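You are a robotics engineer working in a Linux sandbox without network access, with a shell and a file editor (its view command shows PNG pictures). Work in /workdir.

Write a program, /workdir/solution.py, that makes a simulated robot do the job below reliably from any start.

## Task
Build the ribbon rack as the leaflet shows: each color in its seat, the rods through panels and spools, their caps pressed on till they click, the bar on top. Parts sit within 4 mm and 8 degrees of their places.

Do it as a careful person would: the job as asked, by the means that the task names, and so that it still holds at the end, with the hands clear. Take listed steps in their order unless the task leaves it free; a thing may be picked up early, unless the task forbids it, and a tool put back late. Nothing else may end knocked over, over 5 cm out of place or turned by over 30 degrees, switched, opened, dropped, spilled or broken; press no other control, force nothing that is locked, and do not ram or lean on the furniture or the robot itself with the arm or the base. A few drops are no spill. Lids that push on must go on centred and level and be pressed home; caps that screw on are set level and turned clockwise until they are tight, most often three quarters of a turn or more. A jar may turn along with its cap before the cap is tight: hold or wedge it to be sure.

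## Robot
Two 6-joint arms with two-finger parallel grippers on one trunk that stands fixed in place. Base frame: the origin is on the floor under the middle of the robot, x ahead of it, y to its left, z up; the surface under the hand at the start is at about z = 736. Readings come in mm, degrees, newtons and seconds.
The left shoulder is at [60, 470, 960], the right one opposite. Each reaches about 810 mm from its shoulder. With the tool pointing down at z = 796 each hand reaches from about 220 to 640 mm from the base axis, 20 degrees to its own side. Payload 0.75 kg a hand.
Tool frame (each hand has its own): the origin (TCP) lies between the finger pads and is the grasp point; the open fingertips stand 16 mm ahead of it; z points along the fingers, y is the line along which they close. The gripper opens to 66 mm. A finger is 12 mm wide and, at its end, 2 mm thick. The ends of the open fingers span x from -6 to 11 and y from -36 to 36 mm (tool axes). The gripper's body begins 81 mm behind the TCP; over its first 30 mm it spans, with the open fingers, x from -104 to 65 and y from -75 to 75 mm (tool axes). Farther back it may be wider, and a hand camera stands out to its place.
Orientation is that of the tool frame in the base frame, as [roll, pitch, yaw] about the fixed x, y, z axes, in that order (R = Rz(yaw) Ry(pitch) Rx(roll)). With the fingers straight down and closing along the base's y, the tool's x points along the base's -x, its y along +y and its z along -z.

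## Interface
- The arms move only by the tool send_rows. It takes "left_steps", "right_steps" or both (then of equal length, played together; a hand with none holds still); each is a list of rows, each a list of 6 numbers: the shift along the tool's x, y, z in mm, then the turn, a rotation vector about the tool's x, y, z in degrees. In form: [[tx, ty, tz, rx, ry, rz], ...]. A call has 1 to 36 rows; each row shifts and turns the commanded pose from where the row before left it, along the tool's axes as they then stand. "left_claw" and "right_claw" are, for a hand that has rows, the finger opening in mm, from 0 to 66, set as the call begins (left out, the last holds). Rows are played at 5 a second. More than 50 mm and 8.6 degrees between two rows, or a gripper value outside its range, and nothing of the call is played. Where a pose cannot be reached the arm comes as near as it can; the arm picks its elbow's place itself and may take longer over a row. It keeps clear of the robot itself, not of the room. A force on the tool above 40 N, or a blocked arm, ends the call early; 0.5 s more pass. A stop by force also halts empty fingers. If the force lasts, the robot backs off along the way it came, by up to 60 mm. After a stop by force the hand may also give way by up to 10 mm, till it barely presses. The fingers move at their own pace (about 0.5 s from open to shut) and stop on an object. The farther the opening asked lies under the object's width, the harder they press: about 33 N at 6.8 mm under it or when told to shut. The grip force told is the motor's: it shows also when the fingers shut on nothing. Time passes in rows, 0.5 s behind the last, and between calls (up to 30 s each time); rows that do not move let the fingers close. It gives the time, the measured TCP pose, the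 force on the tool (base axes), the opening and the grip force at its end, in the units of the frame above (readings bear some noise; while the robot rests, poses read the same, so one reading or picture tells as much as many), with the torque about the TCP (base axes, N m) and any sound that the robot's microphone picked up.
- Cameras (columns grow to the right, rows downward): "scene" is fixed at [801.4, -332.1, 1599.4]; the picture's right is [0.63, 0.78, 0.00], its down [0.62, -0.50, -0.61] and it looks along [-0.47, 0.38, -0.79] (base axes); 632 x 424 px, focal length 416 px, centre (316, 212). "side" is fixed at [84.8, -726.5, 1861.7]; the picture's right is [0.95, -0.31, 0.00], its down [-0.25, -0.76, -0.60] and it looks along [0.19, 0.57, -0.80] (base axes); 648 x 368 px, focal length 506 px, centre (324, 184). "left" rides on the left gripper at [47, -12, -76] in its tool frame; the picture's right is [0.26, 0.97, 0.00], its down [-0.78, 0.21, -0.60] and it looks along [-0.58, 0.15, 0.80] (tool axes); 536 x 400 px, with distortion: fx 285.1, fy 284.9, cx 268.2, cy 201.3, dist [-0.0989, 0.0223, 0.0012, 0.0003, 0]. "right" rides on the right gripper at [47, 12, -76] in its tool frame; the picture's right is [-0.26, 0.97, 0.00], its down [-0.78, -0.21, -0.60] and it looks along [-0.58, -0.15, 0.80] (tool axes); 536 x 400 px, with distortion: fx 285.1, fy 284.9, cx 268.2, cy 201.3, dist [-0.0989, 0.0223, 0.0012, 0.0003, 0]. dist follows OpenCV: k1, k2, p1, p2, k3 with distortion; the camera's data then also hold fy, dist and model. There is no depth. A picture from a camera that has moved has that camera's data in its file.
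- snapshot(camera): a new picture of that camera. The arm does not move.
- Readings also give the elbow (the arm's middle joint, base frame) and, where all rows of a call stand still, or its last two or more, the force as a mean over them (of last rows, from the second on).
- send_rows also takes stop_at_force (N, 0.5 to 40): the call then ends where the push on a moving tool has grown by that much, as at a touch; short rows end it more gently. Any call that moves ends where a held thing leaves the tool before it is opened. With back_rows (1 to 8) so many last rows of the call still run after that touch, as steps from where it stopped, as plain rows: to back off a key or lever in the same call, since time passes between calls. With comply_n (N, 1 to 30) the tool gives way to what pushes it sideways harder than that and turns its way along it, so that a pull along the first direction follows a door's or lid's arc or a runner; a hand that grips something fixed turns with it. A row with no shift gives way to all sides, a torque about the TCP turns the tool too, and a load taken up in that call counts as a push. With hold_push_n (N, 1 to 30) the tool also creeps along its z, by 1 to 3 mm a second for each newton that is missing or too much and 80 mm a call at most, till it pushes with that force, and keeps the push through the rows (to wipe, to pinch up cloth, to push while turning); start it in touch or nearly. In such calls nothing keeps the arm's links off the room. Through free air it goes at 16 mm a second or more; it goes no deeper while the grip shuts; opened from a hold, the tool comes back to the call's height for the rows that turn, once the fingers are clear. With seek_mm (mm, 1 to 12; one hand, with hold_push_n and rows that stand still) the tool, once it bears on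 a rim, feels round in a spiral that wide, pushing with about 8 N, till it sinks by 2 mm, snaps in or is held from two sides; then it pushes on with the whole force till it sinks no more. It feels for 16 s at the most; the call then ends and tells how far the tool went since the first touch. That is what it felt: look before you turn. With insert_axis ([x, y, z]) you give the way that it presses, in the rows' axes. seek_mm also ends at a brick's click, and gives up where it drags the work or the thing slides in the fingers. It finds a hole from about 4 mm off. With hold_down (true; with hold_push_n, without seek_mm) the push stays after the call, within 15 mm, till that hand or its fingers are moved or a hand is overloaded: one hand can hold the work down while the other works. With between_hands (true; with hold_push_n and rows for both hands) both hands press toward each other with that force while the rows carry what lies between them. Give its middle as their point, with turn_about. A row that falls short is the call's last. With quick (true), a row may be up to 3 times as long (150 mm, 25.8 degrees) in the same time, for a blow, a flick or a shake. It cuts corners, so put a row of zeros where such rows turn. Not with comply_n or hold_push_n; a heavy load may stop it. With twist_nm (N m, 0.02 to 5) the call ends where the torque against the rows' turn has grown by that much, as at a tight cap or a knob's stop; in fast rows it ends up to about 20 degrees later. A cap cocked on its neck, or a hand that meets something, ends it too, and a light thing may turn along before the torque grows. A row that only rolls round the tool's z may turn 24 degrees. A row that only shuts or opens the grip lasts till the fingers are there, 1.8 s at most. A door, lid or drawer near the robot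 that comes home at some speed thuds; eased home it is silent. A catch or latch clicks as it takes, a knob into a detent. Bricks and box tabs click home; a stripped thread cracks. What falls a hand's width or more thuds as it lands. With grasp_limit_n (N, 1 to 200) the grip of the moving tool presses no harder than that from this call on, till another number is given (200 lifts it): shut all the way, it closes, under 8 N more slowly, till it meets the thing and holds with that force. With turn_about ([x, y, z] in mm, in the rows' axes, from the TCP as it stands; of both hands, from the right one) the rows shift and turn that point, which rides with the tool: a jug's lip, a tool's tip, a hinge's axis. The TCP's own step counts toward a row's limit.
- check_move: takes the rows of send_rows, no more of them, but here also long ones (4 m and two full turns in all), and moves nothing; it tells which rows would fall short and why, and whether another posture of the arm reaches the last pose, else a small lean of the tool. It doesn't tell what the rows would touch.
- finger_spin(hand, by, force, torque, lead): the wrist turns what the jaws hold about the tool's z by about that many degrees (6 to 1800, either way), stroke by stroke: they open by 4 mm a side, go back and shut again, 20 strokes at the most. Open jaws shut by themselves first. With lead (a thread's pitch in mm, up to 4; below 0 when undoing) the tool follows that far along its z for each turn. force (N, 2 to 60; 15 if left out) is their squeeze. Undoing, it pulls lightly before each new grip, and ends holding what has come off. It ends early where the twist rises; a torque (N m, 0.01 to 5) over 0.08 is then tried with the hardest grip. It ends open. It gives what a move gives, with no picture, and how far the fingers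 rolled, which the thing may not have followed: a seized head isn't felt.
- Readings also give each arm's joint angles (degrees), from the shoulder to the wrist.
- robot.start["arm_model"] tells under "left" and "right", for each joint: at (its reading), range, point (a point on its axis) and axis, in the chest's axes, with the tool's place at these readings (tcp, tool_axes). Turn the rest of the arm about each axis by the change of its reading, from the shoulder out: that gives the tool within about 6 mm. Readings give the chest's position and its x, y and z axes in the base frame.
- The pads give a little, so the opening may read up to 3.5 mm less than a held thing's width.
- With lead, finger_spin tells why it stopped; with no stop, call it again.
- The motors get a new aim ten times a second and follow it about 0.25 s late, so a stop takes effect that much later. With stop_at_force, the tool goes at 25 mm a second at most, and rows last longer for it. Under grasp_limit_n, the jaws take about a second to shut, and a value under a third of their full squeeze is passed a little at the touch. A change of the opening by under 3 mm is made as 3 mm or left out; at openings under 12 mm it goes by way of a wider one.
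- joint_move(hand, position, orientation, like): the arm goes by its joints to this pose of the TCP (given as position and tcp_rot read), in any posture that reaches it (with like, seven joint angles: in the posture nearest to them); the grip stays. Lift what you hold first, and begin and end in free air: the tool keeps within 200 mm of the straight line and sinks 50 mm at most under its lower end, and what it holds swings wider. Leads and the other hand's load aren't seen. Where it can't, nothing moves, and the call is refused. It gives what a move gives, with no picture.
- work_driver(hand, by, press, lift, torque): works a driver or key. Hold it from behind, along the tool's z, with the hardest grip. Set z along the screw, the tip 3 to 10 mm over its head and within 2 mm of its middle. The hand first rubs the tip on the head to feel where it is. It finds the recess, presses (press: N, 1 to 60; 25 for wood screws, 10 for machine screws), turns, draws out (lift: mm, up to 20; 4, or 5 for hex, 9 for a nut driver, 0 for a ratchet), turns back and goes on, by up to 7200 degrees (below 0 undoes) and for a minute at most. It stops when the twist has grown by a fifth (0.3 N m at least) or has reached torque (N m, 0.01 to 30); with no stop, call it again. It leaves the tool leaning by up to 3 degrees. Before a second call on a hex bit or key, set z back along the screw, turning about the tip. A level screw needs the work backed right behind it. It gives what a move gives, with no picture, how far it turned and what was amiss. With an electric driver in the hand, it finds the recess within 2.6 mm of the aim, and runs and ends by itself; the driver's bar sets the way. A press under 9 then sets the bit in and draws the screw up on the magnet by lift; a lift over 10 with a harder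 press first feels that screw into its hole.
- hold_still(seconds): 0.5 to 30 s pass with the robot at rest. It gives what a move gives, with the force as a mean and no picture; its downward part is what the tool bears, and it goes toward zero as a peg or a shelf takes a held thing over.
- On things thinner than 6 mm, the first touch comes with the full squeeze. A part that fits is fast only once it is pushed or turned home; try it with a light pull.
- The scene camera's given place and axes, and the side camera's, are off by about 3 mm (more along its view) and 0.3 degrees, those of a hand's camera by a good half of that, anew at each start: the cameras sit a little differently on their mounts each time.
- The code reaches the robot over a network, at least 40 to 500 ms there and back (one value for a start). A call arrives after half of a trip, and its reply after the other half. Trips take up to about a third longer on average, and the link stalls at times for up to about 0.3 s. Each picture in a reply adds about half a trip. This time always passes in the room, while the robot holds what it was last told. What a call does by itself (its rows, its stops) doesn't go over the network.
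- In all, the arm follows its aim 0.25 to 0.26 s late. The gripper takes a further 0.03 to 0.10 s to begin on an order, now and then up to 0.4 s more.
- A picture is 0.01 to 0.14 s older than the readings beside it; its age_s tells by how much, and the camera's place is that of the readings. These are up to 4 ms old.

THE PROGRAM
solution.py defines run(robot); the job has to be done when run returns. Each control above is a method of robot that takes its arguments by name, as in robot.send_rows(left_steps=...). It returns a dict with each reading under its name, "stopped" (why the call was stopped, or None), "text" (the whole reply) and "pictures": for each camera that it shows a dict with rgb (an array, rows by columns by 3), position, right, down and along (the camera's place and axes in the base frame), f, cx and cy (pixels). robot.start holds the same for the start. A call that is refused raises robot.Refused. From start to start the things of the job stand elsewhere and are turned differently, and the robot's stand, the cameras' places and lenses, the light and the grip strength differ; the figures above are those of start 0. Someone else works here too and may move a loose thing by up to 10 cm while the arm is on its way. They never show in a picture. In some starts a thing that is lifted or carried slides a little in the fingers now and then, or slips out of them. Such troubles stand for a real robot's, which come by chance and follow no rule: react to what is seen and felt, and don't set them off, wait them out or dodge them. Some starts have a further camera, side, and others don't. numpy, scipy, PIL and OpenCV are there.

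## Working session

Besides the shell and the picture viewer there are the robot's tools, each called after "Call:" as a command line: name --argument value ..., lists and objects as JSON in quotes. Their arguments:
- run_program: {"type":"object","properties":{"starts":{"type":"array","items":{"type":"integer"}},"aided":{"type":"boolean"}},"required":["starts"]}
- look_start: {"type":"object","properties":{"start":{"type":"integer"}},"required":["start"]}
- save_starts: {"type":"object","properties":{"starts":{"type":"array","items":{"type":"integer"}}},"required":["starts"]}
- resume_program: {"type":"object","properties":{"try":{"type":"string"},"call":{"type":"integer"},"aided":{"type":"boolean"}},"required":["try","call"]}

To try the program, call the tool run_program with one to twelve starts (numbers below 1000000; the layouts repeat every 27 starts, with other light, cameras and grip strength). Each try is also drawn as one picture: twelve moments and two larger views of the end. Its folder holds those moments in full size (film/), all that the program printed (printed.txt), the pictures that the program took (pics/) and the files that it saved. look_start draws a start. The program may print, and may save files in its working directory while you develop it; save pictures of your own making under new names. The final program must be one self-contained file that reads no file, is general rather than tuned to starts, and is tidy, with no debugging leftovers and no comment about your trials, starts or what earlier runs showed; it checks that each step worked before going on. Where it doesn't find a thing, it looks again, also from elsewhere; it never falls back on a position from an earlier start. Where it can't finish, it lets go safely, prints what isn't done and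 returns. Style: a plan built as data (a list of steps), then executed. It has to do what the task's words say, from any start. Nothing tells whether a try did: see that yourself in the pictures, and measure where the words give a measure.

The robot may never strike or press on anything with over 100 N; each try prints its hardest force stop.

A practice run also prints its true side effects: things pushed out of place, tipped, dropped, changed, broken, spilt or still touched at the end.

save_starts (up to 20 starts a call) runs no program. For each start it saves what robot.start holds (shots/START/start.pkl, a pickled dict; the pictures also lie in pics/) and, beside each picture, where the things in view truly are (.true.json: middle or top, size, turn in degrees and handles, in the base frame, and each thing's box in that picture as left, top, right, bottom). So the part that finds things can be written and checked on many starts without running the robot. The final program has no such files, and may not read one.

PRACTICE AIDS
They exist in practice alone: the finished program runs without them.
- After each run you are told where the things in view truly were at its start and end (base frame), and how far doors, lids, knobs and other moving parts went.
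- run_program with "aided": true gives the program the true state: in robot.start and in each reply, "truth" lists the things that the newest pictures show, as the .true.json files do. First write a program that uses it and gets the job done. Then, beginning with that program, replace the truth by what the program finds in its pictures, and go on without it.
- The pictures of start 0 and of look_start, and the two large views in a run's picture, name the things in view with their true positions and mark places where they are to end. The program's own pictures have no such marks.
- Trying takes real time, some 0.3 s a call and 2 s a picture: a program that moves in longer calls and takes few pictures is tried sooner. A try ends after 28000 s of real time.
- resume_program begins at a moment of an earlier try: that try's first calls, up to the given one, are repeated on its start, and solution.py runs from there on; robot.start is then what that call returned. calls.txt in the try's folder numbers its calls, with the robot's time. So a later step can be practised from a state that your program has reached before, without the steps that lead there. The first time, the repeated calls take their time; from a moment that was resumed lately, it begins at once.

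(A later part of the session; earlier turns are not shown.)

View /workdir/v/endsheet_063.png

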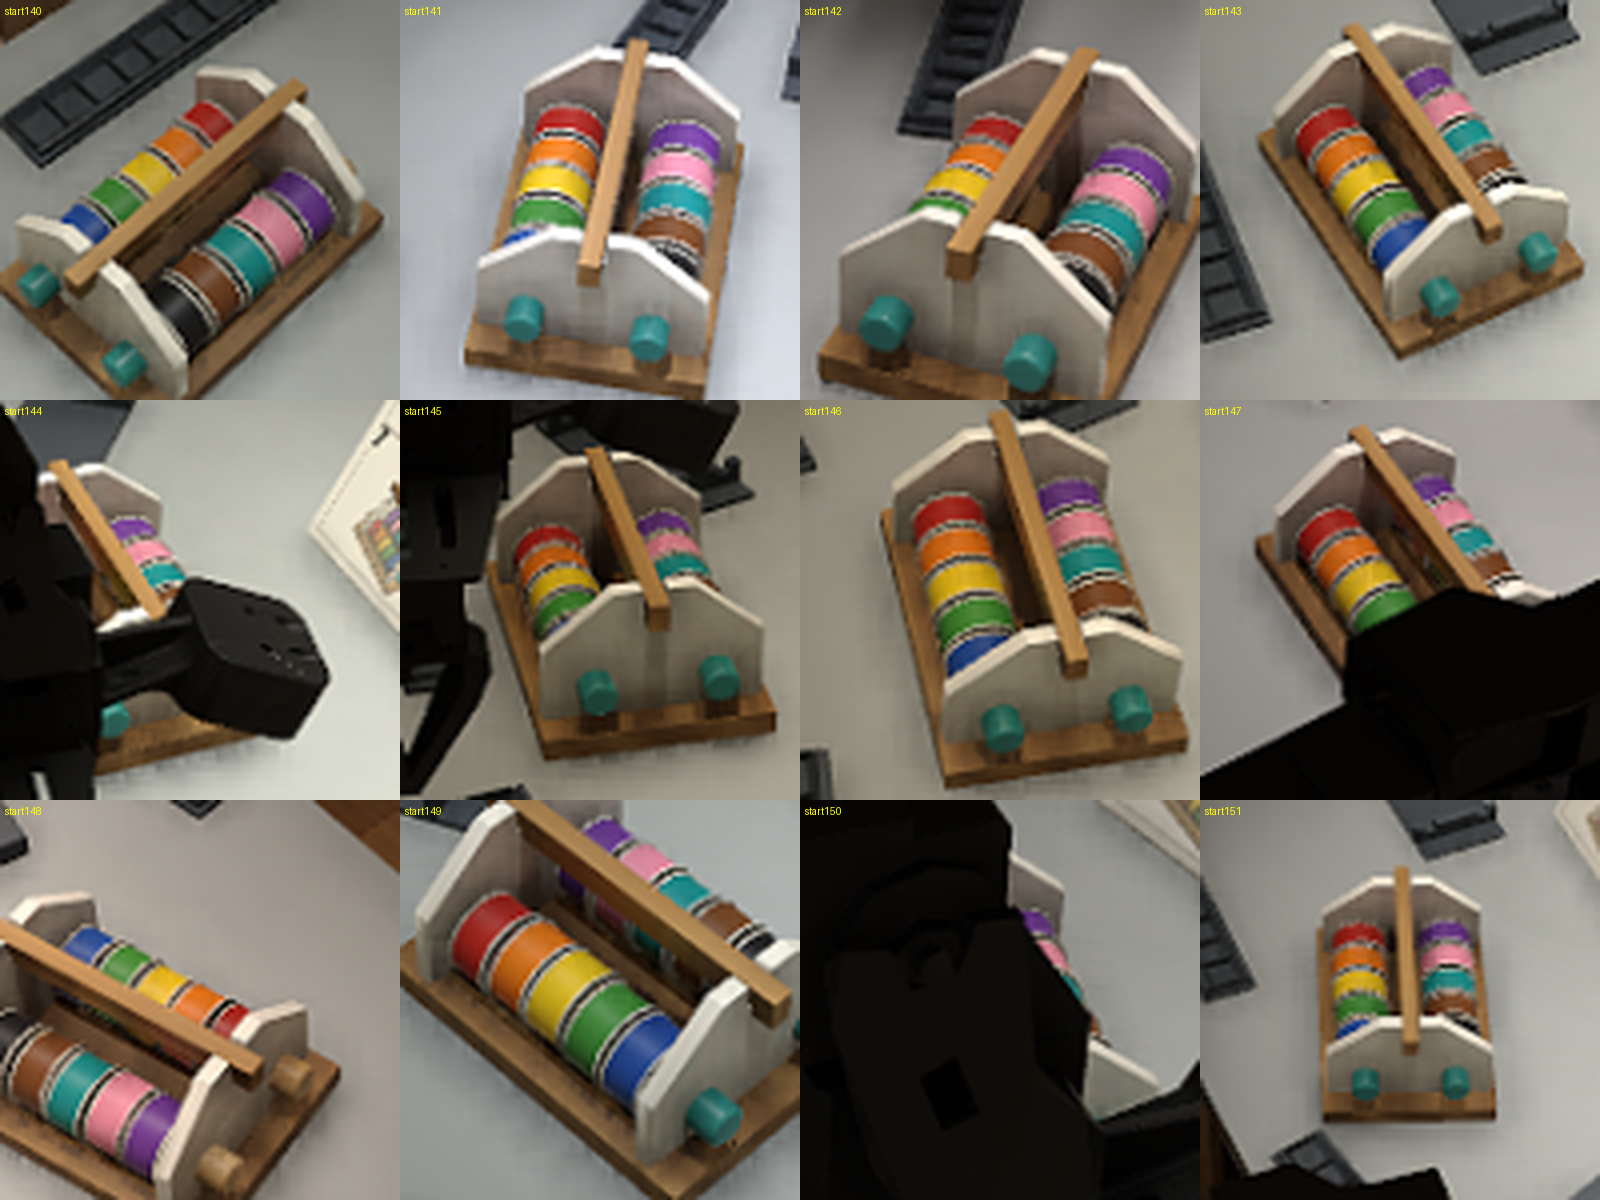

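Call:
run_program --starts '[152,153,154,155,156,157,158,159,160,161,162,163]'

```text
start 152: the program ran to its end; ended at 1103 s after 556 calls; force stops 0; side effects: none; picture: runs/064_start152/film.png
truly, at the start (base frame, mm): oak rack base middle [454.0, 90.0, 750.0], turned -81.0 degrees; red ribbon spool middle [306.0, 261.0, 763.0], turned -175.0 degrees; orange ribbon spool middle [325.0, -123.0, 763.0], turned -173.0 degrees; yellow ribbon spool middle [298.0, 365.0, 763.0], turned -175.0 degrees; green ribbon spool middle [313.0, -20.0, 763.0], turned -173.0 degrees; blue ribbon spool middle [337.0, -226.0, 763.0], turned -173.0 degrees; purple ribbon spool middle [310.0, 209.0, 763.0], turned -175.0 degrees; pink ribbon spool middle [331.0, -175.0, 763.0], turned -173.0 degrees; teal ribbon spool middle [294.0, 417.0, 763.0], turned -175.0 degrees; brown ribbon spool middle [319.0, -71.0, 763.0], turned -173.0 degrees; black ribbon spool middle [302.0, 313.0, 763.0], turned -175.0 degrees; white end panel middle [533.0, -70.0, 786.0], turned -80.0 degrees; white end panel middle [542.0, -119.0, 786.0], turned -80.0 degrees; wooden rod middle [486.0, 341.0, 754.0], turned -158.0 degrees; wooden rod middle [534.0, 361.0, 754.0], turned -158.0 degrees; oak tie bar middle [575.0, 135.0, 743.0], turned 88.0 degrees
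truly, at the end (base frame, mm): oak rack base middle [454.0, 91.0, 750.0], turned -80.0 degrees; red ribbon spool middle [409.0, 136.0, 776.0], turned -170.0 degrees; orange ribbon spool middle [414.0, 110.0, 775.0], turned -170.0 degrees; yellow ribbon spool middle [419.0, 85.0, 776.0], turned 10.0 degrees; green ribbon spool middle [423.0, 58.0, 775.0], turned -170.0 degrees; blue ribbon spool middle [428.0, 33.0, 776.0], turned 10.0 degrees; purple ribbon spool middle [481.0, 149.0, 775.0], turned 10.0 degrees; pink ribbon spool middle [485.0, 122.0, 775.0], turned 10.0 degrees; teal ribbon spool middle [490.0, 97.0, 776.0], turned 10.0 degrees; brown ribbon spool middle [495.0, 72.0, 775.0], turned -170.0 degrees; black ribbon spool middle [499.0, 45.0, 775.0], turned 10.0 degrees; white end panel middle [441.0, 165.0, 786.0], turned -80.0 degrees; white end panel middle [467.0, 16.0, 786.0], turned -80.0 degrees; wooden rod middle [418.0, 88.0, 775.0], turned -170.0 degrees; wooden rod middle [490.0, 100.0, 775.0], turned -170.0 degrees; oak tie bar middle [454.0, 90.0, 823.0], turned 100.0 degrees
The rack is built.

start 153: the program ran to its end; ended at 850 s after 503 calls; force stops 0; side effects: none; picture: runs/064_start153/film.png
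truly, at the start (base frame, mm): oak rack base middle [458.0, 93.0, 752.0], turned -81.0 degrees; red ribbon spool middle [293.0, 147.0, 765.0], turned 179.0 degrees; orange ribbon spool middle [331.0, -66.0, 765.0], turned -176.0 degrees; yellow ribbon spool middle [294.0, 251.0, 765.0], turned 179.0 degrees; green ribbon spool middle [324.0, 38.0, 765.0], turned -176.0 degrees; blue ribbon spool middle [339.0, -169.0, 765.0], turned -176.0 degrees; purple ribbon spool middle [292.0, 95.0, 765.0], turned 179.0 degrees; pink ribbon spool middle [335.0, -117.0, 765.0], turned -176.0 degrees; teal ribbon spool middle [295.0, 303.0, 765.0], turned 179.0 degrees; brown ribbon spool middle [328.0, -14.0, 765.0], turned -176.0 degrees; black ribbon spool middle [294.0, 199.0, 765.0], turned 179.0 degrees; white end panel middle [465.0, -116.0, 789.0], turned -96.0 degrees; white end panel middle [460.0, -166.0, 789.0], turned -96.0 degrees; wooden rod middle [480.0, 355.0, 756.0], turned -173.0 degrees; wooden rod middle [531.0, 361.0, 756.0], turned -173.0 degrees; oak tie bar middle [580.0, -33.0, 745.0], turned -89.0 degrees
truly, at the end (base frame, mm): oak rack base middle [459.0, 93.0, 752.0], turned -81.0 degrees; red ribbon spool middle [414.0, 140.0, 777.0], turned -171.0 degrees; orange ribbon spool middle [419.0, 113.0, 778.0], turned 9.0 degrees; yellow ribbon spool middle [424.0, 88.0, 777.0], turned -171.0 degrees; green ribbon spool middle [427.0, 62.0, 778.0], turned 9.0 degrees; blue ribbon spool middle [432.0, 36.0, 778.0], turned 9.0 degrees; purple ribbon spool middle [487.0, 150.0, 778.0], turned 9.0 degrees; pink ribbon spool middle [491.0, 124.0, 777.0], turned -171.0 degrees; teal ribbon spool middle [495.0, 98.0, 778.0], turned 9.0 degrees;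 brown ribbon spool middle [499.0, 73.0, 777.0], turned 9.0 degrees; black ribbon spool middle [503.0, 47.0, 778.0], turned 9.0 degrees; white end panel middle [448.0, 168.0, 789.0], turned -81.0 degrees; white end panel middle [471.0, 18.0, 789.0], turned -81.0 degrees; wooden rod middle [424.0, 91.0, 777.0], turned -172.0 degrees; wooden rod middle [494.0, 102.0, 777.0], turned -172.0 degrees; oak tie bar middle [410.0, -62.0, 750.0], turned 166.0 degrees
Trouble with the first panel: the first panel has slid in the fingers
Trouble with the bar: something holds the right hand up
Trouble with the bar: the bar is out of reach
Trouble with the bar: the bar is out of reach
Trouble with the bar: the bar is out of reach
Trouble with the bar: the bar is out of reach
Trouble with the bar: the bar is out of reach
Trouble with the bar: the bar is out of reach
Trouble with the bar: the bar is out of reach
Giving up: the bar is not in its place after 8 attempts. Not in place: bar

start 154: the program ran to its end; ended at 980 s after 563 calls; force stops 0; side effects: none; picture: runs/064_start154/film.png
truly, at the start (base frame, mm): oak rack base middle [520.0, 26.0, 760.0], turned -83.0 degrees; red ribbon spool middle [322.0, 69.0, 773.0], turned 171.0 degrees; orange ribbon spool middle [367.0, -205.0, 773.0], turned -168.0 degrees; yellow ribbon spool middle [338.0, 171.0, 773.0], turned 171.0 degrees; green ribbon spool middle [345.0, -104.0, 773.0], turned -168.0 degrees; blue ribbon spool middle [390.0, -307.0, 773.0], turned -168.0 degrees; purple ribbon spool middle [314.0, 17.0, 773.0], turned 171.0 degrees; pink ribbon spool middle [378.0, -256.0, 773.0], turned -168.0 degrees; teal ribbon spool middle [346.0, 223.0, 773.0], turned 171.0 degrees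; brown ribbon spool middle [356.0, -155.0, 773.0], turned -168.0 degrees; black ribbon spool middle [330.0, 120.0, 773.0], turned 171.0 degrees; white end panel middle [574.0, -175.0, 797.0], turned -88.0 degrees; white end panel middle [576.0, -225.0, 797.0], turned -88.0 degrees; wooden rod middle [478.0, 268.0, 764.0], turned -170.0 degrees; wooden rod middle [529.0, 277.0, 764.0], turned -170.0 degrees; oak tie bar middle [438.0, -200.0, 753.0], turned 95.0 degrees
truly, at the end (base frame, mm): oak rack base middle [520.0, 27.0, 760.0], turned -83.0 degrees; red ribbon spool middle [478.0, 74.0, 786.0], turned -173.0 degrees; orange ribbon spool middle [480.0, 48.0, 785.0], turned 7.0 degrees; yellow ribbon spool middle [485.0, 22.0, 785.0], turned -173.0 degrees; green ribbon spool middle [487.0, -4.0, 786.0], turned 7.0 degrees; blue ribbon spool middle [491.0, -29.0, 786.0], turned 7.0 degrees; purple ribbon spool middle [549.0, 83.0, 786.0], turned 7.0 degrees; pink ribbon spool middle [553.0, 57.0, 786.0], turned 7.0 degrees; teal ribbon spool middle [555.0, 32.0, 785.0], turned 7.0 degrees; brown ribbon spool middle [559.0, 5.0, 786.0], turned 8.0 degrees; black ribbon spool middle [562.0, -20.0, 786.0], turned 7.0 degrees; white end panel middle [510.0, 101.0, 797.0], turned 97.0 degrees; white end panel middle [529.0, -49.0, 797.0], turned -83.0 degrees; wooden rod middle [484.0, 26.0, 785.0], turned -173.0 degrees; wooden rod middle [556.0, 34.0, 785.0], turned -173.0 degrees; oak tie bar middle [519.0, 26.0, 833.0], turned 97.0 degrees
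The rack is built.

start 155: the program ran to its end; ended at 1138 s after 568 calls; force stops 0; side effects: none; picture: runs/064_start155/film.png
truly, at the start (base frame, mm): oak rack base middle [418.0, 130.0, 752.0], turned -88.0 degrees; red ribbon spool middle [275.0, 268.0, 765.0], turned -177.0 degrees; orange ribbon spool middle [306.0, -150.0, 765.0], turned -173.0 degrees; yellow ribbon spool middle [268.0, 372.0, 765.0], turned -177.0 degrees; green ribbon spool middle [293.0, -46.0, 765.0], turned -173.0 degrees; blue ribbon spool middle [319.0, -253.0, 765.0], turned -173.0 degrees; purple ribbon spool middle [278.0, 216.0, 765.0], turned -177.0 degrees; pink ribbon spool middle [313.0, -201.0, 765.0], turned -173.0 degrees; teal ribbon spool middle [265.0, 424.0, 765.0], turned -177.0 degrees; brown ribbon spool middle [300.0, -98.0, 765.0], turned -173.0 degrees; black ribbon spool middle [272.0, 320.0, 765.0], turned -177.0 degrees; white end panel middle [477.0, -26.0, 788.0], turned -83.0 degrees; white end panel middle [483.0, -76.0, 788.0], turned -83.0 degrees; wooden rod middle [490.0, 366.0, 756.0], turned -179.0 degrees; wooden rod middle [542.0, 367.0, 756.0], turned -179.0 degrees; oak tie bar middle [601.0, 74.0, 745.0], turned -84.0 degrees
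truly, at the end (base frame, mm): oak rack base middle [420.0, 128.0, 752.0], turned -87.0 degrees; red ribbon spool middle [381.0, 179.0, 777.0], turned -177.0 degrees; orange ribbon spool middle [382.0, 152.0, 777.0], turned -177.0 degrees; yellow ribbon spool middle [383.0, 126.0, 777.0], turned 3.0 degrees; green ribbon spool middle [385.0, 100.0, 777.0], turned -176.0 degrees; blue ribbon spool middle [388.0, 74.0, 777.0], turned 3.0 degrees; purple ribbon spool middle [453.0, 183.0, 777.0], turned -177.0 degrees; pink ribbon spool middle [454.0, 157.0, 778.0], turned 3.0 degrees; teal ribbon spool middle [455.0, 130.0, 777.0], turned 3.0 degrees; brown ribbon spool middle [457.0, 105.0, 777.0], turned -177.0 degrees; black ribbon spool middle [459.0, 78.0, 777.0], turned 3.0 degrees; white end panel middle [416.0, 203.0, 788.0], turned -87.0 degrees; white end panel middle [424.0, 53.0, 788.0], turned -87.0 degrees; wooden rod middle [384.0, 130.0, 776.0], turned -177.0 degrees; wooden rod middle [455.0, 134.0, 776.0], turned -177.0 degrees; oak tie bar middle [421.0, 128.0, 825.0], turned -87.0 degrees
Trouble with the bar: the bar does not go in
The rack is built.

start 156: the program ran to its end; ended at 1661 s after 818 calls; force stops 0; side effects: none; picture: runs/064_start156/film.png
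truly, at the start (base frame, mm): oak rack base middle [509.0, 64.0, 757.0], turned -81.0 degrees; red ribbon spool middle [293.0, 72.0, 770.0], turned -171.0 degrees; orange ribbon spool middle [413.0, -178.0, 770.0], turned -173.0 degrees; yellow ribbon spool middle [277.0, 175.0, 770.0], turned -171.0 degrees; green ribbon spool middle [400.0, -75.0, 770.0], turned -173.0 degrees; blue ribbon spool middle [426.0, -281.0, 770.0], turned -173.0 degrees; purple ribbon spool middle [301.0, 20.0, 770.0], turned -171.0 degrees; pink ribbon spool middle [419.0, -229.0, 770.0], turned -173.0 degrees; teal ribbon spool middle [269.0, 226.0, 770.0], turned -171.0 degrees; brown ribbon spool middle [406.0, -126.0, 770.0], turned -173.0 degrees; black ribbon spool middle [285.0, 123.0, 770.0], turned -171.0 degrees; white end panel middle [538.0, -108.0, 794.0], turned -60.0 degrees; white end panel middle [564.0, -151.0, 794.0], turned -60.0 degrees; wooden rod middle [501.0, 366.0, 761.0], turned -175.0 degrees; wooden rod middle [553.0, 370.0, 761.0], turned -175.0 degrees; oak tie bar middle [386.0, 274.0, 750.0], turned -117.0 degrees
truly, at the end (base frame, mm): oak rack base middle [522.0, 48.0, 757.0], turned -80.0 degrees; red ribbon spool middle [478.0, 94.0, 782.0], turned 10.0 degrees; orange ribbon spool middle [482.0, 68.0, 782.0], turned -171.0 degrees; yellow ribbon spool middle [486.0, 42.0, 782.0], turned -170.0 degrees; green ribbon spool middle [491.0, 16.0, 782.0], turned -170.0 degrees; blue ribbon spool middle [495.0, -10.0, 782.0], turned 10.0 degrees; purple ribbon spool middle [548.0, 106.0, 782.0], turned -170.0 degrees; pink ribbon spool middle [553.0, 80.0, 782.0], turned -170.0 degrees; teal ribbon spool middle [556.0, 54.0, 782.0], turned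 10.0 degrees; brown ribbon spool middle [562.0, 29.0, 782.0], turned -170.0 degrees; black ribbon spool middle [565.0, 3.0, 782.0], turned 10.0 degrees; white end panel middle [509.0, 122.0, 794.0], turned -80.0 degrees; white end panel middle [535.0, -26.0, 794.0], turned 100.0 degrees; wooden rod middle [487.0, 46.0, 782.0], turned -170.0 degrees; oak tie bar middle [526.0, 49.0, 838.0], turned -77.0 degrees; teal rod cap middle [573.0, -35.0, 782.0], turned 10.0 degrees
Trouble with the second panel: a move was cut short: stopped in row 7 (right hand): the held thing left the tool; the commanded pose is now the measured one
Trouble with the second panel: the second panel has slid in the fingers
Trouble with the bar: the bar does not go in
Trouble with the bar: the bar is not where it was
Trouble with the bar: the bar is not where it was
Trouble with the bar: the bar is not where it was
Trouble with the bar: the bar is not where it was
Trouble with the bar: the bar is not where it was
Trouble with the bar: the bar is not where it was
Trouble with the bar: the bar is not where it was
Giving up: the bar is not in its place after 8 attempts. Not in place: bar

start 157: the program ran to its end; ended at 980 s after 522 calls; force stops 0; side effects: none; picture: runs/064_start157/film.png
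truly, at the start (base frame, mm): oak rack base middle [438.0, 82.0, 757.0], turned -82.0 degrees; red ribbon spool middle [281.0, 126.0, 770.0], turned 177.0 degrees; orange ribbon spool middle [328.0, -194.0, 770.0], turned -172.0 degrees; yellow ribbon spool middle [286.0, 229.0, 770.0], turned 177.0 degrees; green ribbon spool middle [313.0, -91.0, 770.0], turned -172.0 degrees; blue ribbon spool middle [342.0, -297.0, 770.0], turned -172.0 degrees; purple ribbon spool middle [278.0, 74.0, 770.0], turned 177.0 degrees; pink ribbon spool middle [335.0, -245.0, 770.0], turned -172.0 degrees; teal ribbon spool middle [288.0, 281.0, 770.0], turned 177.0 degrees; brown ribbon spool middle [320.0, -142.0, 770.0], turned -172.0 degrees; black ribbon spool middle [283.0, 178.0, 770.0], turned 177.0 degrees; white end panel middle [449.0, -105.0, 793.0], turned -67.0 degrees; white end panel middle [469.0, -151.0, 793.0], turned -67.0 degrees; wooden rod middle [406.0, 360.0, 761.0], turned 152.0 degrees; wooden rod middle [452.0, 336.0, 761.0], turned 152.0 degrees; oak tie bar middle [613.0, 110.0, 750.0], turned 89.0 degrees
truly, at the end (base frame, mm): oak rack base middle [439.0, 82.0, 757.0], turned -82.0 degrees; red ribbon spool middle [395.0, 130.0, 782.0], turned -172.0 degrees; orange ribbon spool middle [399.0, 104.0, 782.0], turned 8.0 degrees; yellow ribbon spool middle [404.0, 77.0, 782.0], turned 8.0 degrees; green ribbon spool middle [406.0, 51.0, 782.0], turned 8.0 degrees; blue ribbon spool middle [409.0, 26.0, 782.0], turned 8.0 degrees; purple ribbon spool middle [468.0, 139.0, 782.0], turned 8.0 degrees; pink ribbon spool middle [472.0, 114.0, 782.0], turned 8.0 degrees; teal ribbon spool middle [475.0, 87.0, 782.0], turned 8.0 degrees; brown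 ribbon spool middle [477.0, 61.0, 782.0], turned -172.0 degrees; black ribbon spool middle [482.0, 35.0, 782.0], turned 8.0 degrees; white end panel middle [428.0, 157.0, 793.0], turned -82.0 degrees; white end panel middle [448.0, 7.0, 793.0], turned -82.0 degrees; wooden rod middle [402.0, 81.0, 781.0], turned -173.0 degrees; wooden rod middle [474.0, 91.0, 781.0], turned -172.0 degrees; oak tie bar middle [438.0, 81.0, 830.0], turned 97.0 degrees
The rack is built.

start 158: the program ran to its end; ended at 897 s after 493 calls; force stops 0; side effects: none; picture: runs/064_start158/film.png
truly, at the start (base frame, mm): oak rack base middle [427.0, -42.0, 758.0], turned 94.0 degrees; red ribbon spool middle [363.0, 159.0, 771.0], turned -164.0 degrees; orange ribbon spool middle [304.0, -292.0, 771.0], turned -178.0 degrees; yellow ribbon spool middle [334.0, 259.0, 771.0], turned -164.0 degrees; green ribbon spool middle [300.0, -188.0, 771.0], turned -178.0 degrees; blue ribbon spool middle [308.0, -396.0, 771.0], turned -178.0 degrees; purple ribbon spool middle [378.0, 109.0, 771.0], turned -164.0 degrees; pink ribbon spool middle [306.0, -344.0, 771.0], turned -178.0 degrees; teal ribbon spool middle [320.0, 309.0, 771.0], turned -164.0 degrees; brown ribbon spool middle [302.0, -240.0, 771.0], turned -178.0 degrees; black ribbon spool middle [349.0, 209.0, 771.0], turned -164.0 degrees; white end panel middle [426.0, -231.0, 795.0], turned -77.0 degrees; white end panel middle [438.0, -280.0, 795.0], turned -77.0 degrees; wooden rod middle [481.0, 253.0, 762.0], turned 177.0 degrees; wooden rod middle [533.0, 250.0, 762.0], turned 177.0 degrees; oak tie bar middle [591.0, -12.0, 751.0], turned 97.0 degrees
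truly, at the end (base frame, mm): oak rack base middle [427.0, -42.0, 758.0], turned 94.0 degrees; red ribbon spool middle [388.0, 8.0, 784.0], turned 4.0 degrees; orange ribbon spool middle [390.0, -18.0, 784.0], turned 4.0 degrees; yellow ribbon spool middle [391.0, -45.0, 784.0], turned 4.0 degrees; green ribbon spool middle [393.0, -70.0, 784.0], turned 4.0 degrees; blue ribbon spool middle [396.0, -97.0, 784.0], turned 4.0 degrees; purple ribbon spool middle [459.0, 12.0, 784.0], turned 4.0 degrees; pink ribbon spool middle [462.0, -13.0, 784.0], turned 4.0 degrees; teal ribbon spool middle [462.0, -40.0, 784.0], turned 4.0 degrees; brown ribbon spool middle [465.0, -66.0, 784.0], turned -176.0 degrees; black ribbon spool middle [467.0, -92.0, 784.0], turned 4.0 degrees; white end panel middle [432.0, -118.0, 795.0], turned -86.0 degrees; white end panel middle [422.0, 33.0, 795.0], turned 94.0 degrees; wooden rod middle [392.0, -41.0, 783.0], turned -176.0 degrees; wooden rod middle [463.0, -36.0, 783.0], turned -176.0 degrees; oak tie bar middle [427.0, -42.0, 831.0], turned 94.0 degrees
The rack is built.

start 159: the program ran to its end; ended at 1008 s after 486 calls; force stops 0; side effects: none; picture: runs/064_start159/film.png
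truly, at the start (base frame, mm): oak rack base middle [487.0, 132.0, 760.0], turned -93.0 degrees; red ribbon spool middle [275.0, 236.0, 773.0], turned -179.0 degrees; orange ribbon spool middle [377.0, -48.0, 773.0], turned -166.0 degrees; yellow ribbon spool middle [273.0, 340.0, 773.0], turned -179.0 degrees; green ribbon spool middle [353.0, 53.0, 773.0], turned -166.0 degrees; blue ribbon spool middle [402.0, -149.0, 773.0], turned -166.0 degrees; purple ribbon spool middle [276.0, 184.0, 773.0], turned -179.0 degrees; pink ribbon spool middle [390.0, -99.0, 773.0], turned -166.0 degrees; teal ribbon spool middle [272.0, 392.0, 773.0], turned -179.0 degrees; brown ribbon spool middle [365.0, 2.0, 773.0], turned -166.0 degrees; black ribbon spool middle [274.0, 288.0, 773.0], turned -179.0 degrees; white end panel middle [493.0, -46.0, 797.0], turned -60.0 degrees; white end panel middle [518.0, -89.0, 797.0], turned -60.0 degrees; wooden rod middle [564.0, 407.0, 764.0], turned -154.0 degrees; wooden rod middle [610.0, 430.0, 764.0], turned -154.0 degrees; oak tie bar middle [371.0, 385.0, 753.0], turned 86.0 degrees
truly, at the end (base frame, mm): oak rack base middle [487.0, 132.0, 760.0], turned -93.0 degrees; red ribbon spool middle [452.0, 185.0, 786.0], turned -2.0 degrees; orange ribbon spool middle [452.0, 159.0, 785.0], turned 177.0 degrees; yellow ribbon spool middle [451.0, 133.0, 785.0], turned -3.0 degrees; green ribbon spool middle [449.0, 107.0, 786.0], turned -3.0 degrees; blue ribbon spool middle [448.0, 81.0, 785.0], turned -3.0 degrees; purple ribbon spool middle [526.0, 182.0, 786.0], turned -3.0 degrees; pink ribbon spool middle [523.0, 156.0, 786.0], turned 177.0 degrees; teal ribbon spool middle [522.0, 130.0, 786.0], turned 177.0 degrees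; brown ribbon spool middle [522.0, 103.0, 786.0], turned -3.0 degrees; black ribbon spool middle [521.0, 78.0, 785.0], turned -3.0 degrees; white end panel middle [489.0, 207.0, 797.0], turned 87.0 degrees; white end panel middle [483.0, 56.0, 797.0], turned -93.0 degrees; wooden rod middle [451.0, 137.0, 785.0], turned 178.0 degrees; wooden rod middle [521.0, 134.0, 785.0], turned 177.0 degrees; oak tie bar middle [486.0, 131.0, 833.0], turned 88.0 degrees
Trouble with the first panel: the first panel has slid in the fingers
Trouble with the first panel: the first panel has slid in the fingers
The rack is built.

start 160: the program ran to its end; ended at 1026 s after 499 calls; force stops 0; side effects: none; picture: runs/064_start160/film.png
truly, at the start (base frame, mm): oak rack base middle [440.0, 20.0, 766.0], turned -99.0 degrees; red ribbon spool middle [358.0, 224.0, 779.0], turned -175.0 degrees; orange ribbon spool middle [322.0, -252.0, 779.0], turned 179.0 degrees; yellow ribbon spool middle [350.0, 328.0, 779.0], turned -175.0 degrees; green ribbon spool middle [323.0, -148.0, 779.0], turned 179.0 degrees; blue ribbon spool middle [321.0, -356.0, 779.0], turned 179.0 degrees; purple ribbon spool middle [363.0, 172.0, 779.0], turned -175.0 degrees; pink ribbon spool middle [321.0, -304.0, 779.0], turned 179.0 degrees; teal ribbon spool middle [346.0, 380.0, 779.0], turned -175.0 degrees; brown ribbon spool middle [323.0, -200.0, 779.0], turned 179.0 degrees; black ribbon spool middle [354.0, 276.0, 779.0], turned -175.0 degrees; white end panel middle [455.0, -152.0, 802.0], turned -80.0 degrees; white end panel middle [464.0, -202.0, 802.0], turned -80.0 degrees; wooden rod middle [492.0, 299.0, 770.0], turned -166.0 degrees; wooden rod middle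 [543.0, 312.0, 770.0], turned -166.0 degrees; oak tie bar middle [612.0, -73.0, 759.0], turned 102.0 degrees
truly, at the end (base frame, mm): oak rack base middle [440.0, 20.0, 766.0], turned -99.0 degrees; red ribbon spool middle [413.0, 78.0, 791.0], turned -9.0 degrees; orange ribbon spool middle [408.0, 52.0, 791.0], turned -9.0 degrees; yellow ribbon spool middle [405.0, 26.0, 791.0], turned -9.0 degrees; green ribbon spool middle [401.0, -1.0, 791.0], turned 171.0 degrees; blue ribbon spool middle [397.0, -27.0, 791.0], turned -9.0 degrees; purple ribbon spool middle [484.0, 66.0, 792.0], turned -9.0 degrees; pink ribbon spool middle [479.0, 41.0, 791.0], turned -9.0 degrees; teal ribbon spool middle [476.0, 15.0, 791.0], turned -9.0 degrees; brown ribbon spool middle [471.0, -11.0, 791.0], turned -9.0 degrees; black ribbon spool middle [469.0, -37.0, 791.0], turned -9.0 degrees; white end panel middle [452.0, 95.0, 802.0], turned -99.0 degrees; white end panel middle [429.0, -54.0, 802.0], turned -99.0 degrees; wooden rod middle [406.0, 30.0, 790.0], turned 172.0 degrees; wooden rod middle [477.0, 19.0, 790.0], turned 171.0 degrees; oak tie bar middle [441.0, 21.0, 839.0], turned 81.0 degrees
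The rack is built.

start 161: the program ran to its end; ended at 1039 s after 551 calls; force stops 0; side effects: none; picture: runs/064_start161/film.png
truly, at the start (base frame, mm): oak rack base middle [485.0, -38.0, 759.0], turned -80.0 degrees; red ribbon spool middle [281.0, 136.0, 772.0], turned 177.0 degrees; orange ribbon spool middle [308.0, -124.0, 772.0], turned 174.0 degrees; yellow ribbon spool middle [286.0, 240.0, 772.0], turned 177.0 degrees; green ribbon spool middle [318.0, -21.0, 772.0], turned 174.0 degrees; blue ribbon spool middle [297.0, -228.0, 772.0], turned 174.0 degrees; purple ribbon spool middle [279.0, 84.0, 772.0], turned 177.0 degrees; pink ribbon spool middle [302.0, -176.0, 772.0], turned 174.0 degrees; teal ribbon spool middle [288.0, 292.0, 772.0], turned 177.0 degrees; brown ribbon spool middle [313.0, -72.0, 772.0], turned 174.0 degrees; black ribbon spool middle [284.0, 188.0, 772.0], turned 177.0 degrees; white end panel middle [498.0, -202.0, 796.0], turned -75.0 degrees; white end panel middle [511.0, -250.0, 796.0], turned -75.0 degrees; wooden rod middle [477.0, 235.0, 763.0], turned -155.0 degrees; wooden rod middle [524.0, 257.0, 763.0], turned -155.0 degrees; oak tie bar middle [588.0, -18.0, 752.0], turned -88.0 degrees
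truly, at the end (base frame, mm): oak rack base middle [485.0, -38.0, 759.0], turned -80.0 degrees; red ribbon spool middle [442.0, 7.0, 785.0], turned -170.0 degrees; orange ribbon spool middle [446.0, -18.0, 785.0], turned -170.0 degrees; yellow ribbon spool middle [451.0, -44.0, 785.0], turned 10.0 degrees; green ribbon spool middle [454.0, -70.0, 785.0], turned 10.0 degrees; blue ribbon spool middle [459.0, -96.0, 785.0], turned 10.0 degrees; purple ribbon spool middle [512.0, 19.0, 785.0], turned 10.0 degrees; pink ribbon spool middle [516.0, -7.0, 785.0], turned 10.0 degrees; teal ribbon spool middle [521.0, -32.0, 785.0], turned 9.0 degrees; brown ribbon spool middle [526.0, -58.0, 785.0], turned 10.0 degrees; black ribbon spool middle [530.0, -83.0, 785.0], turned -170.0 degrees; white end panel middle [473.0, 36.0, 796.0], turned -80.0 degrees; white end panel middle [498.0, -113.0, 796.0], turned -80.0 degrees; wooden rod middle [450.0, -40.0, 784.0], turned -171.0 degrees; wooden rod middle [520.0, -29.0, 784.0], turned -171.0 degrees; oak tie bar middle [485.0, -39.0, 832.0], turned -81.0 degrees
Trouble with the first panel: something holds the right hand up
The rack is built.

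start 162: the program ran to its end; ended at 1043 s after 518 calls; force stops 0; side effects: none; picture: runs/064_start162/film.png
truly, at the start (base frame, mm): oak rack base middle [415.0, -81.0, 759.0], turned -98.0 degrees; red ribbon spool middle [323.0, 129.0, 772.0], turned -179.0 degrees; orange ribbon spool middle [343.0, -358.0, 772.0], turned -178.0 degrees; yellow ribbon spool middle [322.0, 233.0, 772.0], turned -179.0 degrees; green ribbon spool middle [340.0, -254.0, 772.0], turned -178.0 degrees; blue ribbon spool middle [347.0, -462.0, 772.0], turned -178.0 degrees; purple ribbon spool middle [324.0, 78.0, 772.0], turned -179.0 degrees; pink ribbon spool middle [345.0, -410.0, 772.0], turned -178.0 degrees; teal ribbon spool middle [322.0, 285.0, 772.0], turned -179.0 degrees; brown ribbon spool middle [342.0, -306.0, 772.0], turned -178.0 degrees; black ribbon spool middle [323.0, 181.0, 772.0], turned -179.0 degrees; white end panel middle [455.0, -306.0, 795.0], turned -70.0 degrees; white end panel middle [473.0, -353.0, 795.0], turned -70.0 degrees; wooden rod middle [462.0, 190.0, 763.0], turned -168.0 degrees; wooden rod middle [513.0, 200.0, 763.0], turned -168.0 degrees; oak tie bar middle [546.0, -155.0, 752.0], turned -74.0 degrees
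truly, at the end (base frame, mm): oak rack base middle [415.0, -82.0, 759.0], turned -98.0 degrees; red ribbon spool middle [387.0, -26.0, 785.0], turned -8.0 degrees; orange ribbon spool middle [383.0, -51.0, 784.0], turned -8.0 degrees; yellow ribbon spool middle [379.0, -76.0, 785.0], turned -8.0 degrees; green ribbon spool middle [375.0, -103.0, 784.0], turned 172.0 degrees; blue ribbon spool middle [372.0, -128.0, 784.0], turned 172.0 degrees; purple ribbon spool middle [458.0, -34.0, 785.0], turned -8.0 degrees; pink ribbon spool middle [455.0, -60.0, 785.0], turned -7.0 degrees; teal ribbon spool middle [451.0, -87.0, 784.0], turned -8.0 degrees; brown ribbon spool middle [448.0, -113.0, 784.0], turned -8.0 degrees; black ribbon spool middle [444.0, -139.0, 784.0], turned -8.0 degrees; white end panel middle [405.0, -156.0, 795.0], turned -98.0 degrees; white end panel middle [425.0, -7.0, 795.0], turned -98.0 degrees; wooden rod middle [380.0, -72.0, 784.0], turned 172.0 degrees; wooden rod middle [451.0, -82.0, 784.0], turned -8.0 degrees; oak tie bar middle [415.0, -81.0, 832.0], turned -98.0 degrees
Trouble with the bar: the bar is not where it was
The rack is built.

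start 163: the program ran to its end; ended at 1058 s after 524 calls; force stops 0; side effects: none; picture: runs/064_start163/film.png
truly, at the start (base frame, mm): oak rack base middle [467.0, 47.0, 762.0], turned -80.0 degrees; red ribbon spool middle [292.0, 117.0, 775.0], turned -161.0 degrees; orange ribbon spool middle [396.0, -223.0, 775.0], turned 177.0 degrees; yellow ribbon spool middle [257.0, 216.0, 775.0], turned -161.0 degrees; green ribbon spool middle [402.0, -119.0, 775.0], turned 177.0 degrees; blue ribbon spool middle [390.0, -326.0, 775.0], turned 177.0 degrees; purple ribbon spool middle [309.0, 68.0, 775.0], turned -161.0 degrees; pink ribbon spool middle [393.0, -275.0, 775.0], turned 177.0 degrees; teal ribbon spool middle [240.0, 265.0, 775.0], turned -161.0 degrees; brown ribbon spool middle [399.0, -171.0, 775.0], turned 177.0 degrees; black ribbon spool middle [275.0, 167.0, 775.0], turned -161.0 degrees; white end panel middle [539.0, -122.0, 798.0], turned -58.0 degrees; white end panel middle [565.0, -164.0, 798.0], turned -58.0 degrees; wooden rod middle [393.0, 336.0, 766.0], turned -158.0 degrees; wooden rod middle [441.0, 355.0, 766.0], turned -158.0 degrees; oak tie bar middle [587.0, 130.0, 755.0], turned -95.0 degrees
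truly, at the end (base frame, mm): oak rack base middle [468.0, 47.0, 762.0], turned -80.0 degrees; red ribbon spool middle [424.0, 93.0, 787.0], turned 10.0 degrees; orange ribbon spool middle [429.0, 67.0, 787.0], turned 10.0 degrees; yellow ribbon spool middle [432.0, 40.0, 787.0], turned 10.0 degrees; green ribbon spool middle [437.0, 15.0, 787.0], turned 10.0 degrees; blue ribbon spool middle [441.0, -10.0, 787.0], turned 10.0 degrees; purple ribbon spool middle [495.0, 105.0, 787.0], turned 10.0 degrees; pink ribbon spool middle [500.0, 79.0, 787.0], turned 10.0 degrees; teal ribbon spool middle [504.0, 53.0, 787.0], turned -170.0 degrees; brown ribbon spool middle [508.0, 28.0, 787.0], turned 10.0 degrees; black ribbon spool middle [512.0, 1.0, 787.0], turned 10.0 degrees; white end panel middle [456.0, 121.0, 798.0], turned 99.0 degrees; white end panel middle [480.0, -28.0, 798.0], turned -81.0 degrees; wooden rod middle [432.0, 45.0, 786.0], turned -171.0 degrees; wooden rod middle [504.0, 57.0, 786.0], turned -171.0 degrees; oak tie bar middle [467.0, 46.0, 835.0], turned -81.0 degrees
The rack is built.
```

```bash
cd /workdir; cat dev/snaps.py; cat dev/sheet2.py; cat dev/mk.sh; python dev/snaps.py 064_start156 500 818 | tr '\n' ' ' | cut -c1-6000
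```

```text
import glob,os,re,sys,json
R='/workdir/runs/'+sys.argv[1]
calls=[l.split() for l in open(R+'/calls.txt')]
snaps=[c for c in calls if c[-1]=='snapshot']
pics=sorted((f for f in glob.glob(R+'/pics/*.png') if not os.path.basename(f).startswith('000')),key=lambda f:int(os.path.basename(f).split('_')[0]))
print('; '.join(f"{c[0]} {float(c[1]):.0f}s {os.path.basename(p)[:5]}" for c,p in zip(snaps,pics) if int(sys.argv[2])<=int(c[0])<=int(sys.argv[3])))
import sys,glob
from PIL import Image,ImageDraw
run=sys.argv[1]; fs=[glob.glob(f'/workdir/runs/{run}/pics/{int(n):03d}_*.png')[0] for n in sys.argv[2:]]
cols=3 if len(fs)>4 else 2; W,H=(536,400) if cols==3 else (804,600)
im=Image.new('RGB',(cols*W,H*((len(fs)+cols-1)//cols)))
for i,f in enumerate(fs):
    p=Image.open(f).convert('RGB'); s=min(W/p.width,H/p.height); p=p.resize((int(p.width*s),int(p.height*s)),Image.BICUBIC)
    ImageDraw.Draw(p).text((4,4),f.split('/')[-1],fill=(255,255,0)); im.paste(p,((i%cols)*W,(i//cols)*H))
im.save('/workdir/v/a.png')
#!/bin/bash
# mk.sh LAST [RESUME] [SKIP]
cd /workdir/dev; (cat src/*.py wrap.py; echo "LAST=${1:-99}; RESUME='${2:+/workdir/runs/$2}'; SKIP=[${3}]; DROPS={${4}}; GO_ON=bool(DROPS); ATTEMPTS=4 if GO_ON else ATTEMPTS") > ../solution.py; python -m py_compile ../solution.py
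[ -n "$2" ] && python -c "import pickle;print('call',pickle.load(open('/workdir/runs/$2','rb'))[1])"; true
500 895s 548_l; 502 899s 550_l; 504 902s 552_l; 506 905s 554_l; 508 908s 556_l; 510 910s 558_l; 514 917s 562_l; 517 932s 566_r; 519 935s 568_r; 524 943s 573_r; 526 948s 575_l; 528 950s 577_l; 534 961s 583_r; 536 963s 585_r; 540 969s 589_r; 554 1002s 604_r; 556 1005s 606_r; 561 1013s 611_r; 563 1015s 613_r; 565 1017s 615_r; 570 1026s 620_r; 574 1032s 625_r; 576 1035s 627_r; 578 1037s 629_r; 582 1044s 633_r; 584 1048s 635_l; 586 1051s 637_l; 590 1057s 641_r; 592 1060s 643_r; 595 1064s 646_r; 610 1094s 662_l; 612 1097s 664_l; 616 1103s 668_l; 619 1112s 671_r; 620 1112s 672_l; 622 1115s 674_r; 623 1115s 675_l; 631 1129s 683_r; 632 1130s 684_l; 635 1134s 687_r; 636 1134s 688_l; 644 1148s 697_r; 645 1149s 698_l; 648 1153s 701_r; 649 1153s 702_l; 657 1168s 710_r; 658 1168s 711_l; 661 1171s 714_r; 662 1172s 715_l; 670 1186s 723_r; 671 1186s 724_l; 677 1204s 731_r; 678 1205s 732_l; 685 1225s 739_r; 686 1226s 740_l; 693 1246s 747_r; 694 1247s 748_l; 701 1268s 756_r; 702 1269s 757_l; 709 1290s 764_r; 710 1291s 765_l; 720 1309s 775_l; 729 1328s 784_s; 730 1328s 785_s; 731 1328s 786_r; 732 1328s 787_l; 735 1366s 790_l; 744 1384s 799_s; 745 1384s 800_s; 746 1384s 801_r; 747 1384s 802_l; 750 1422s 805_l; 759 1440s 814_s; 760 1441s 815_s; 761 1441s 816_r; 762 1441s 817_l; 765 1478s 820_l; 774 1495s 829_s; 775 1496s 830_s; 776 1496s 831_r; 777 1496s 832_l; 780 1534s 835_l; 789 1552s 844_s; 790 1552s 845_s; 791 1552s 846_r; 792 1552s 847_l; 795 1589s 850_l; 804 1607s 859_s; 805 1607s 860_s; 806 1607s 861_r; 807 1607s 862_l; 810 1644s 865_l 
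```

View /workdir/runs/064_start156/film.png

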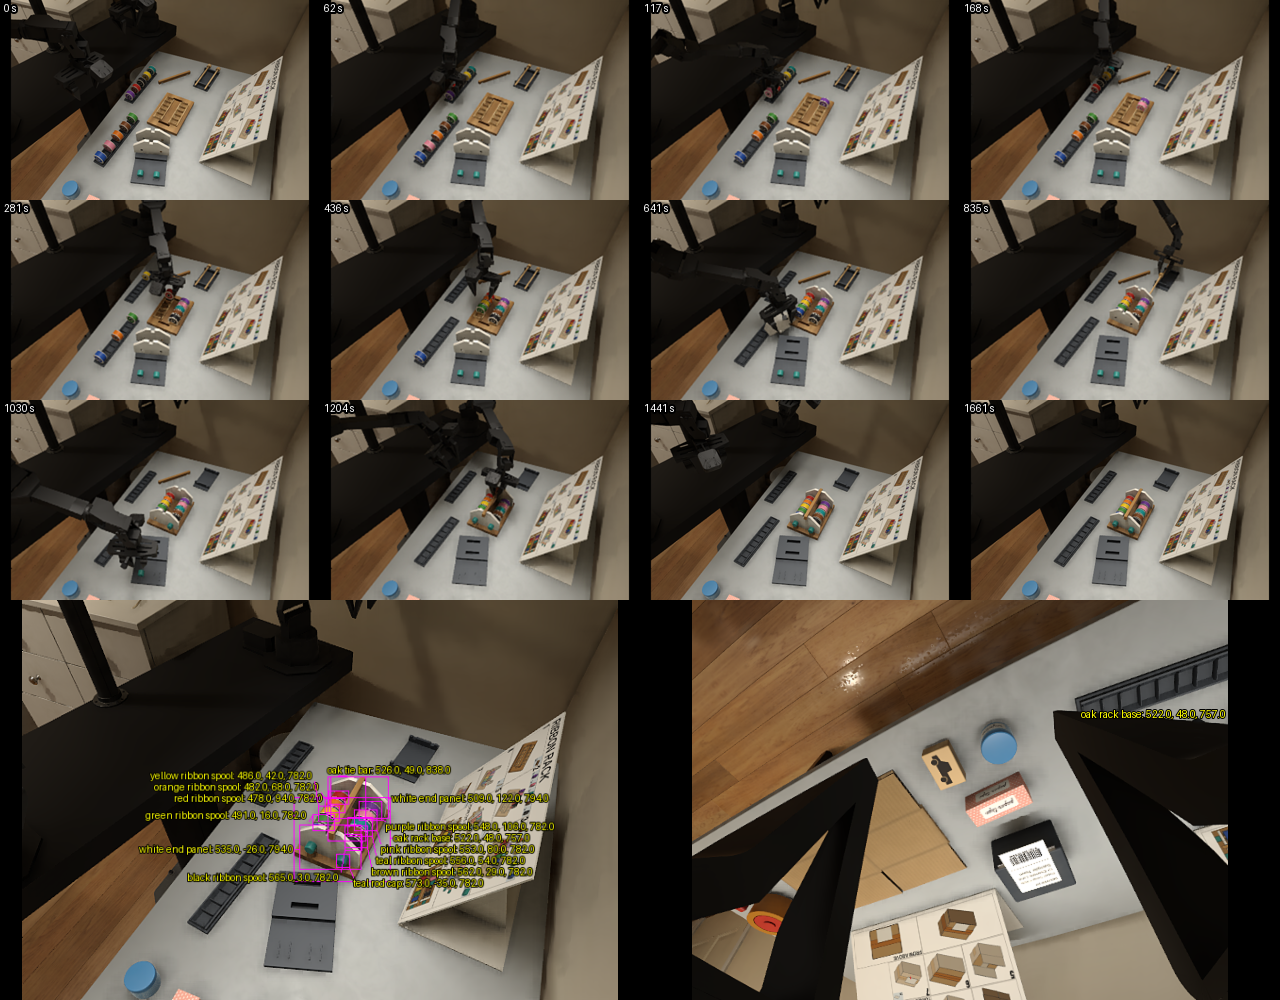

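View /workdir/runs/064_start153/film.png

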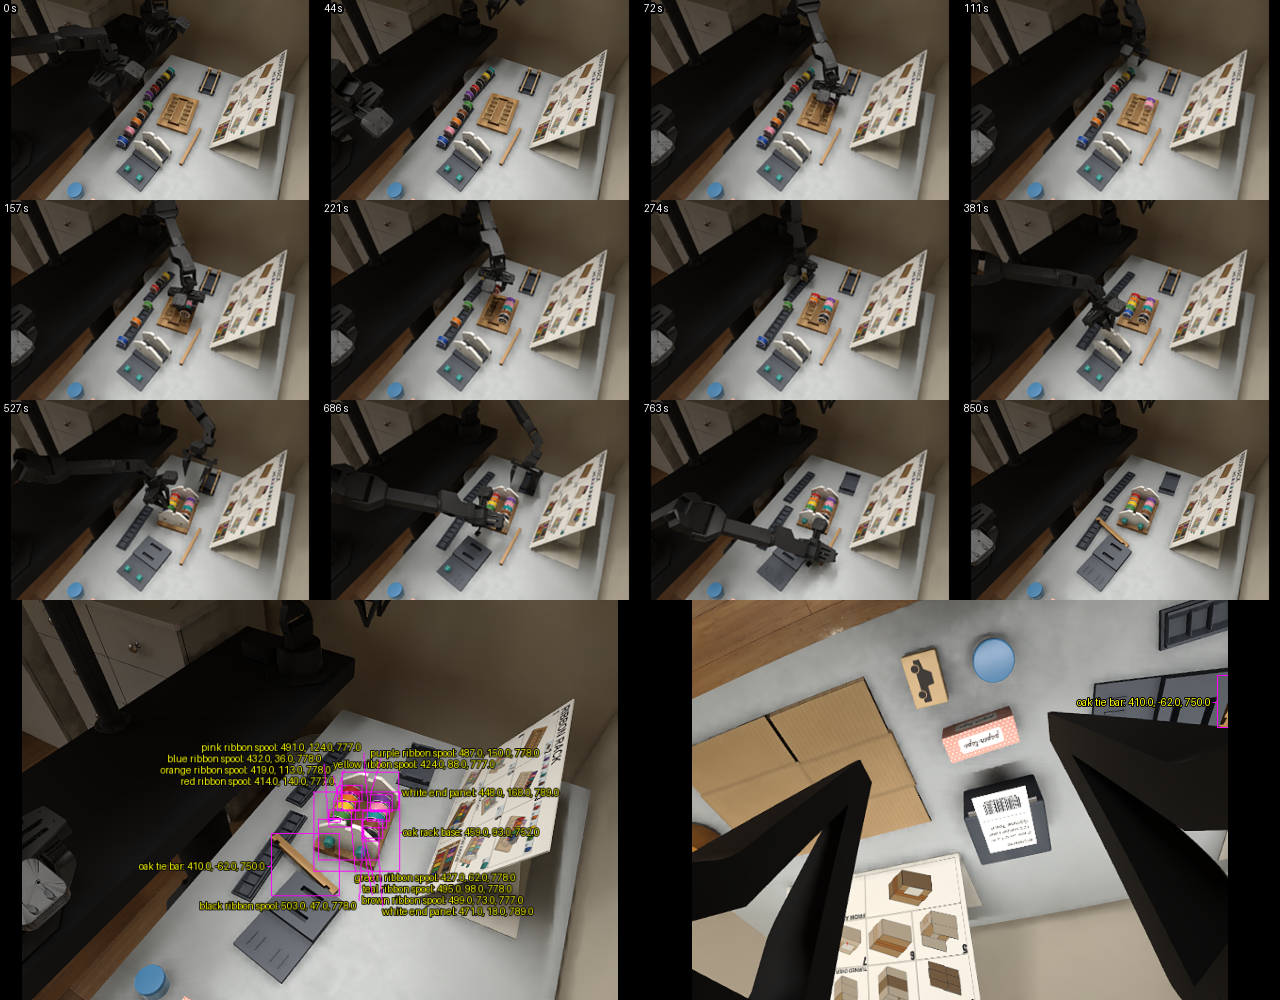

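```bash
cd /workdir && python dev/sheet2.py 064_start156 664 668 671 672 674 675 683 684 687 && cp v/a.png v/b.png && python dev/snaps.py 064_start153 440 503; sed -n '455,503p' runs/064_start153/calls.txt | tr '\n' ';'; sed -n '596,650p' runs/064_start156/calls.txt | tr '\n' ';'
```

```text
441 727s 488_r; 444 731s 491_r; 458 759s 505_r; 460 761s 507_r; 465 770s 513_r; 468 776s 516_l; 469 777s 517_r
455 751.6 s send_rows;456 755.9 s send_rows;457 758.7 s send_rows;458 758.7 s snapshot;459 761.3 s send_rows;460 761.3 s snapshot;461 763.1 s send_rows;462 765.1 s send_rows;463 766.7 s send_rows;464 769.5 s send_rows;465 769.5 s snapshot;466 772.6 s send_rows;467 776.2 s send_rows;468 776.3 s snapshot;469 777.0 s snapshot;470 779.5 s send_rows;471 780.5 s send_rows;472 781.7 s send_rows;473 783.0 s send_rows;474 785.4 s send_rows;475 786.8 s send_rows;476 788.3 s send_rows;477 790.7 s send_rows;478 792.1 s send_rows;479 793.6 s send_rows;480 796.0 s send_rows;481 797.4 s send_rows;482 798.9 s send_rows;483 801.3 s send_rows;484 802.6 s send_rows;485 804.2 s send_rows;486 806.6 s send_rows;487 807.9 s send_rows;488 809.5 s send_rows;489 812.6 s send_rows;490 814.0 s send_rows;491 815.5 s send_rows;492 817.9 s send_rows;493 818.9 s send_rows;494 820.4 s send_rows;495 822.8 s send_rows;496 824.2 s send_rows;497 828.8 s send_rows;498 836.6 s send_rows;499 839.6 s send_rows;500 841.2 s send_rows;501 843.5 s send_rows;502 845.3 s send_rows;503 849.9 s send_rows;596 1066.1 s send_rows;597 1067.9 s send_rows;598 1069.7 s send_rows;599 1071.4 s send_rows;600 1073.2 s send_rows;601 1075.0 s send_rows;602 1076.6 s send_rows;603 1078.9 s send_rows;604 1080.5 s send_rows;605 1082.1 s send_rows;606 1084.5 s send_rows;607 1086.0 s send_rows;608 1091.0 s send_rows;609 1094.0 s send_rows;610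 1094.0 s snapshot;611 1096.6 s send_rows;612 1096.6 s snapshot;613 1098.4 s send_rows;614 1100.0 s send_rows;615 1103.0 s send_rows;616 1103.0 s snapshot;617 1106.7 s send_rows;618 1111.4 s send_rows;619 1111.5 s snapshot;620 1112.2 s snapshot;621 1114.6 s send_rows;622 1114.6 s snapshot;623 1115.3 s snapshot;624 1117.4 s send_rows;625 1119.3 s send_rows;626 1121.3 s send_rows;627 1123.3 s send_rows;628 1125.3 s send_rows;629 1127.3 s send_rows;630 1129.2 s send_rows;631 1129.3 s snapshot;632 1129.9 s snapshot;633 1131.4 s send_rows;634 1133.4 s send_rows;635 1133.6 s snapshot;636 1134.0 s snapshot;637 1136.2 s send_rows;638 1138.2 s send_rows;639 1140.2 s send_rows;640 1142.2 s send_rows;641 1144.2 s send_rows;642 1146.1 s send_rows;643 1148.1 s send_rows;644 1148.2 s snapshot;645 1148.8 s snapshot;646 1150.7 s send_rows;647 1152.8 s send_rows;648 1152.9 s snapshot;649 1153.3 s snapshot;650 1155.5 s send_rows;
```

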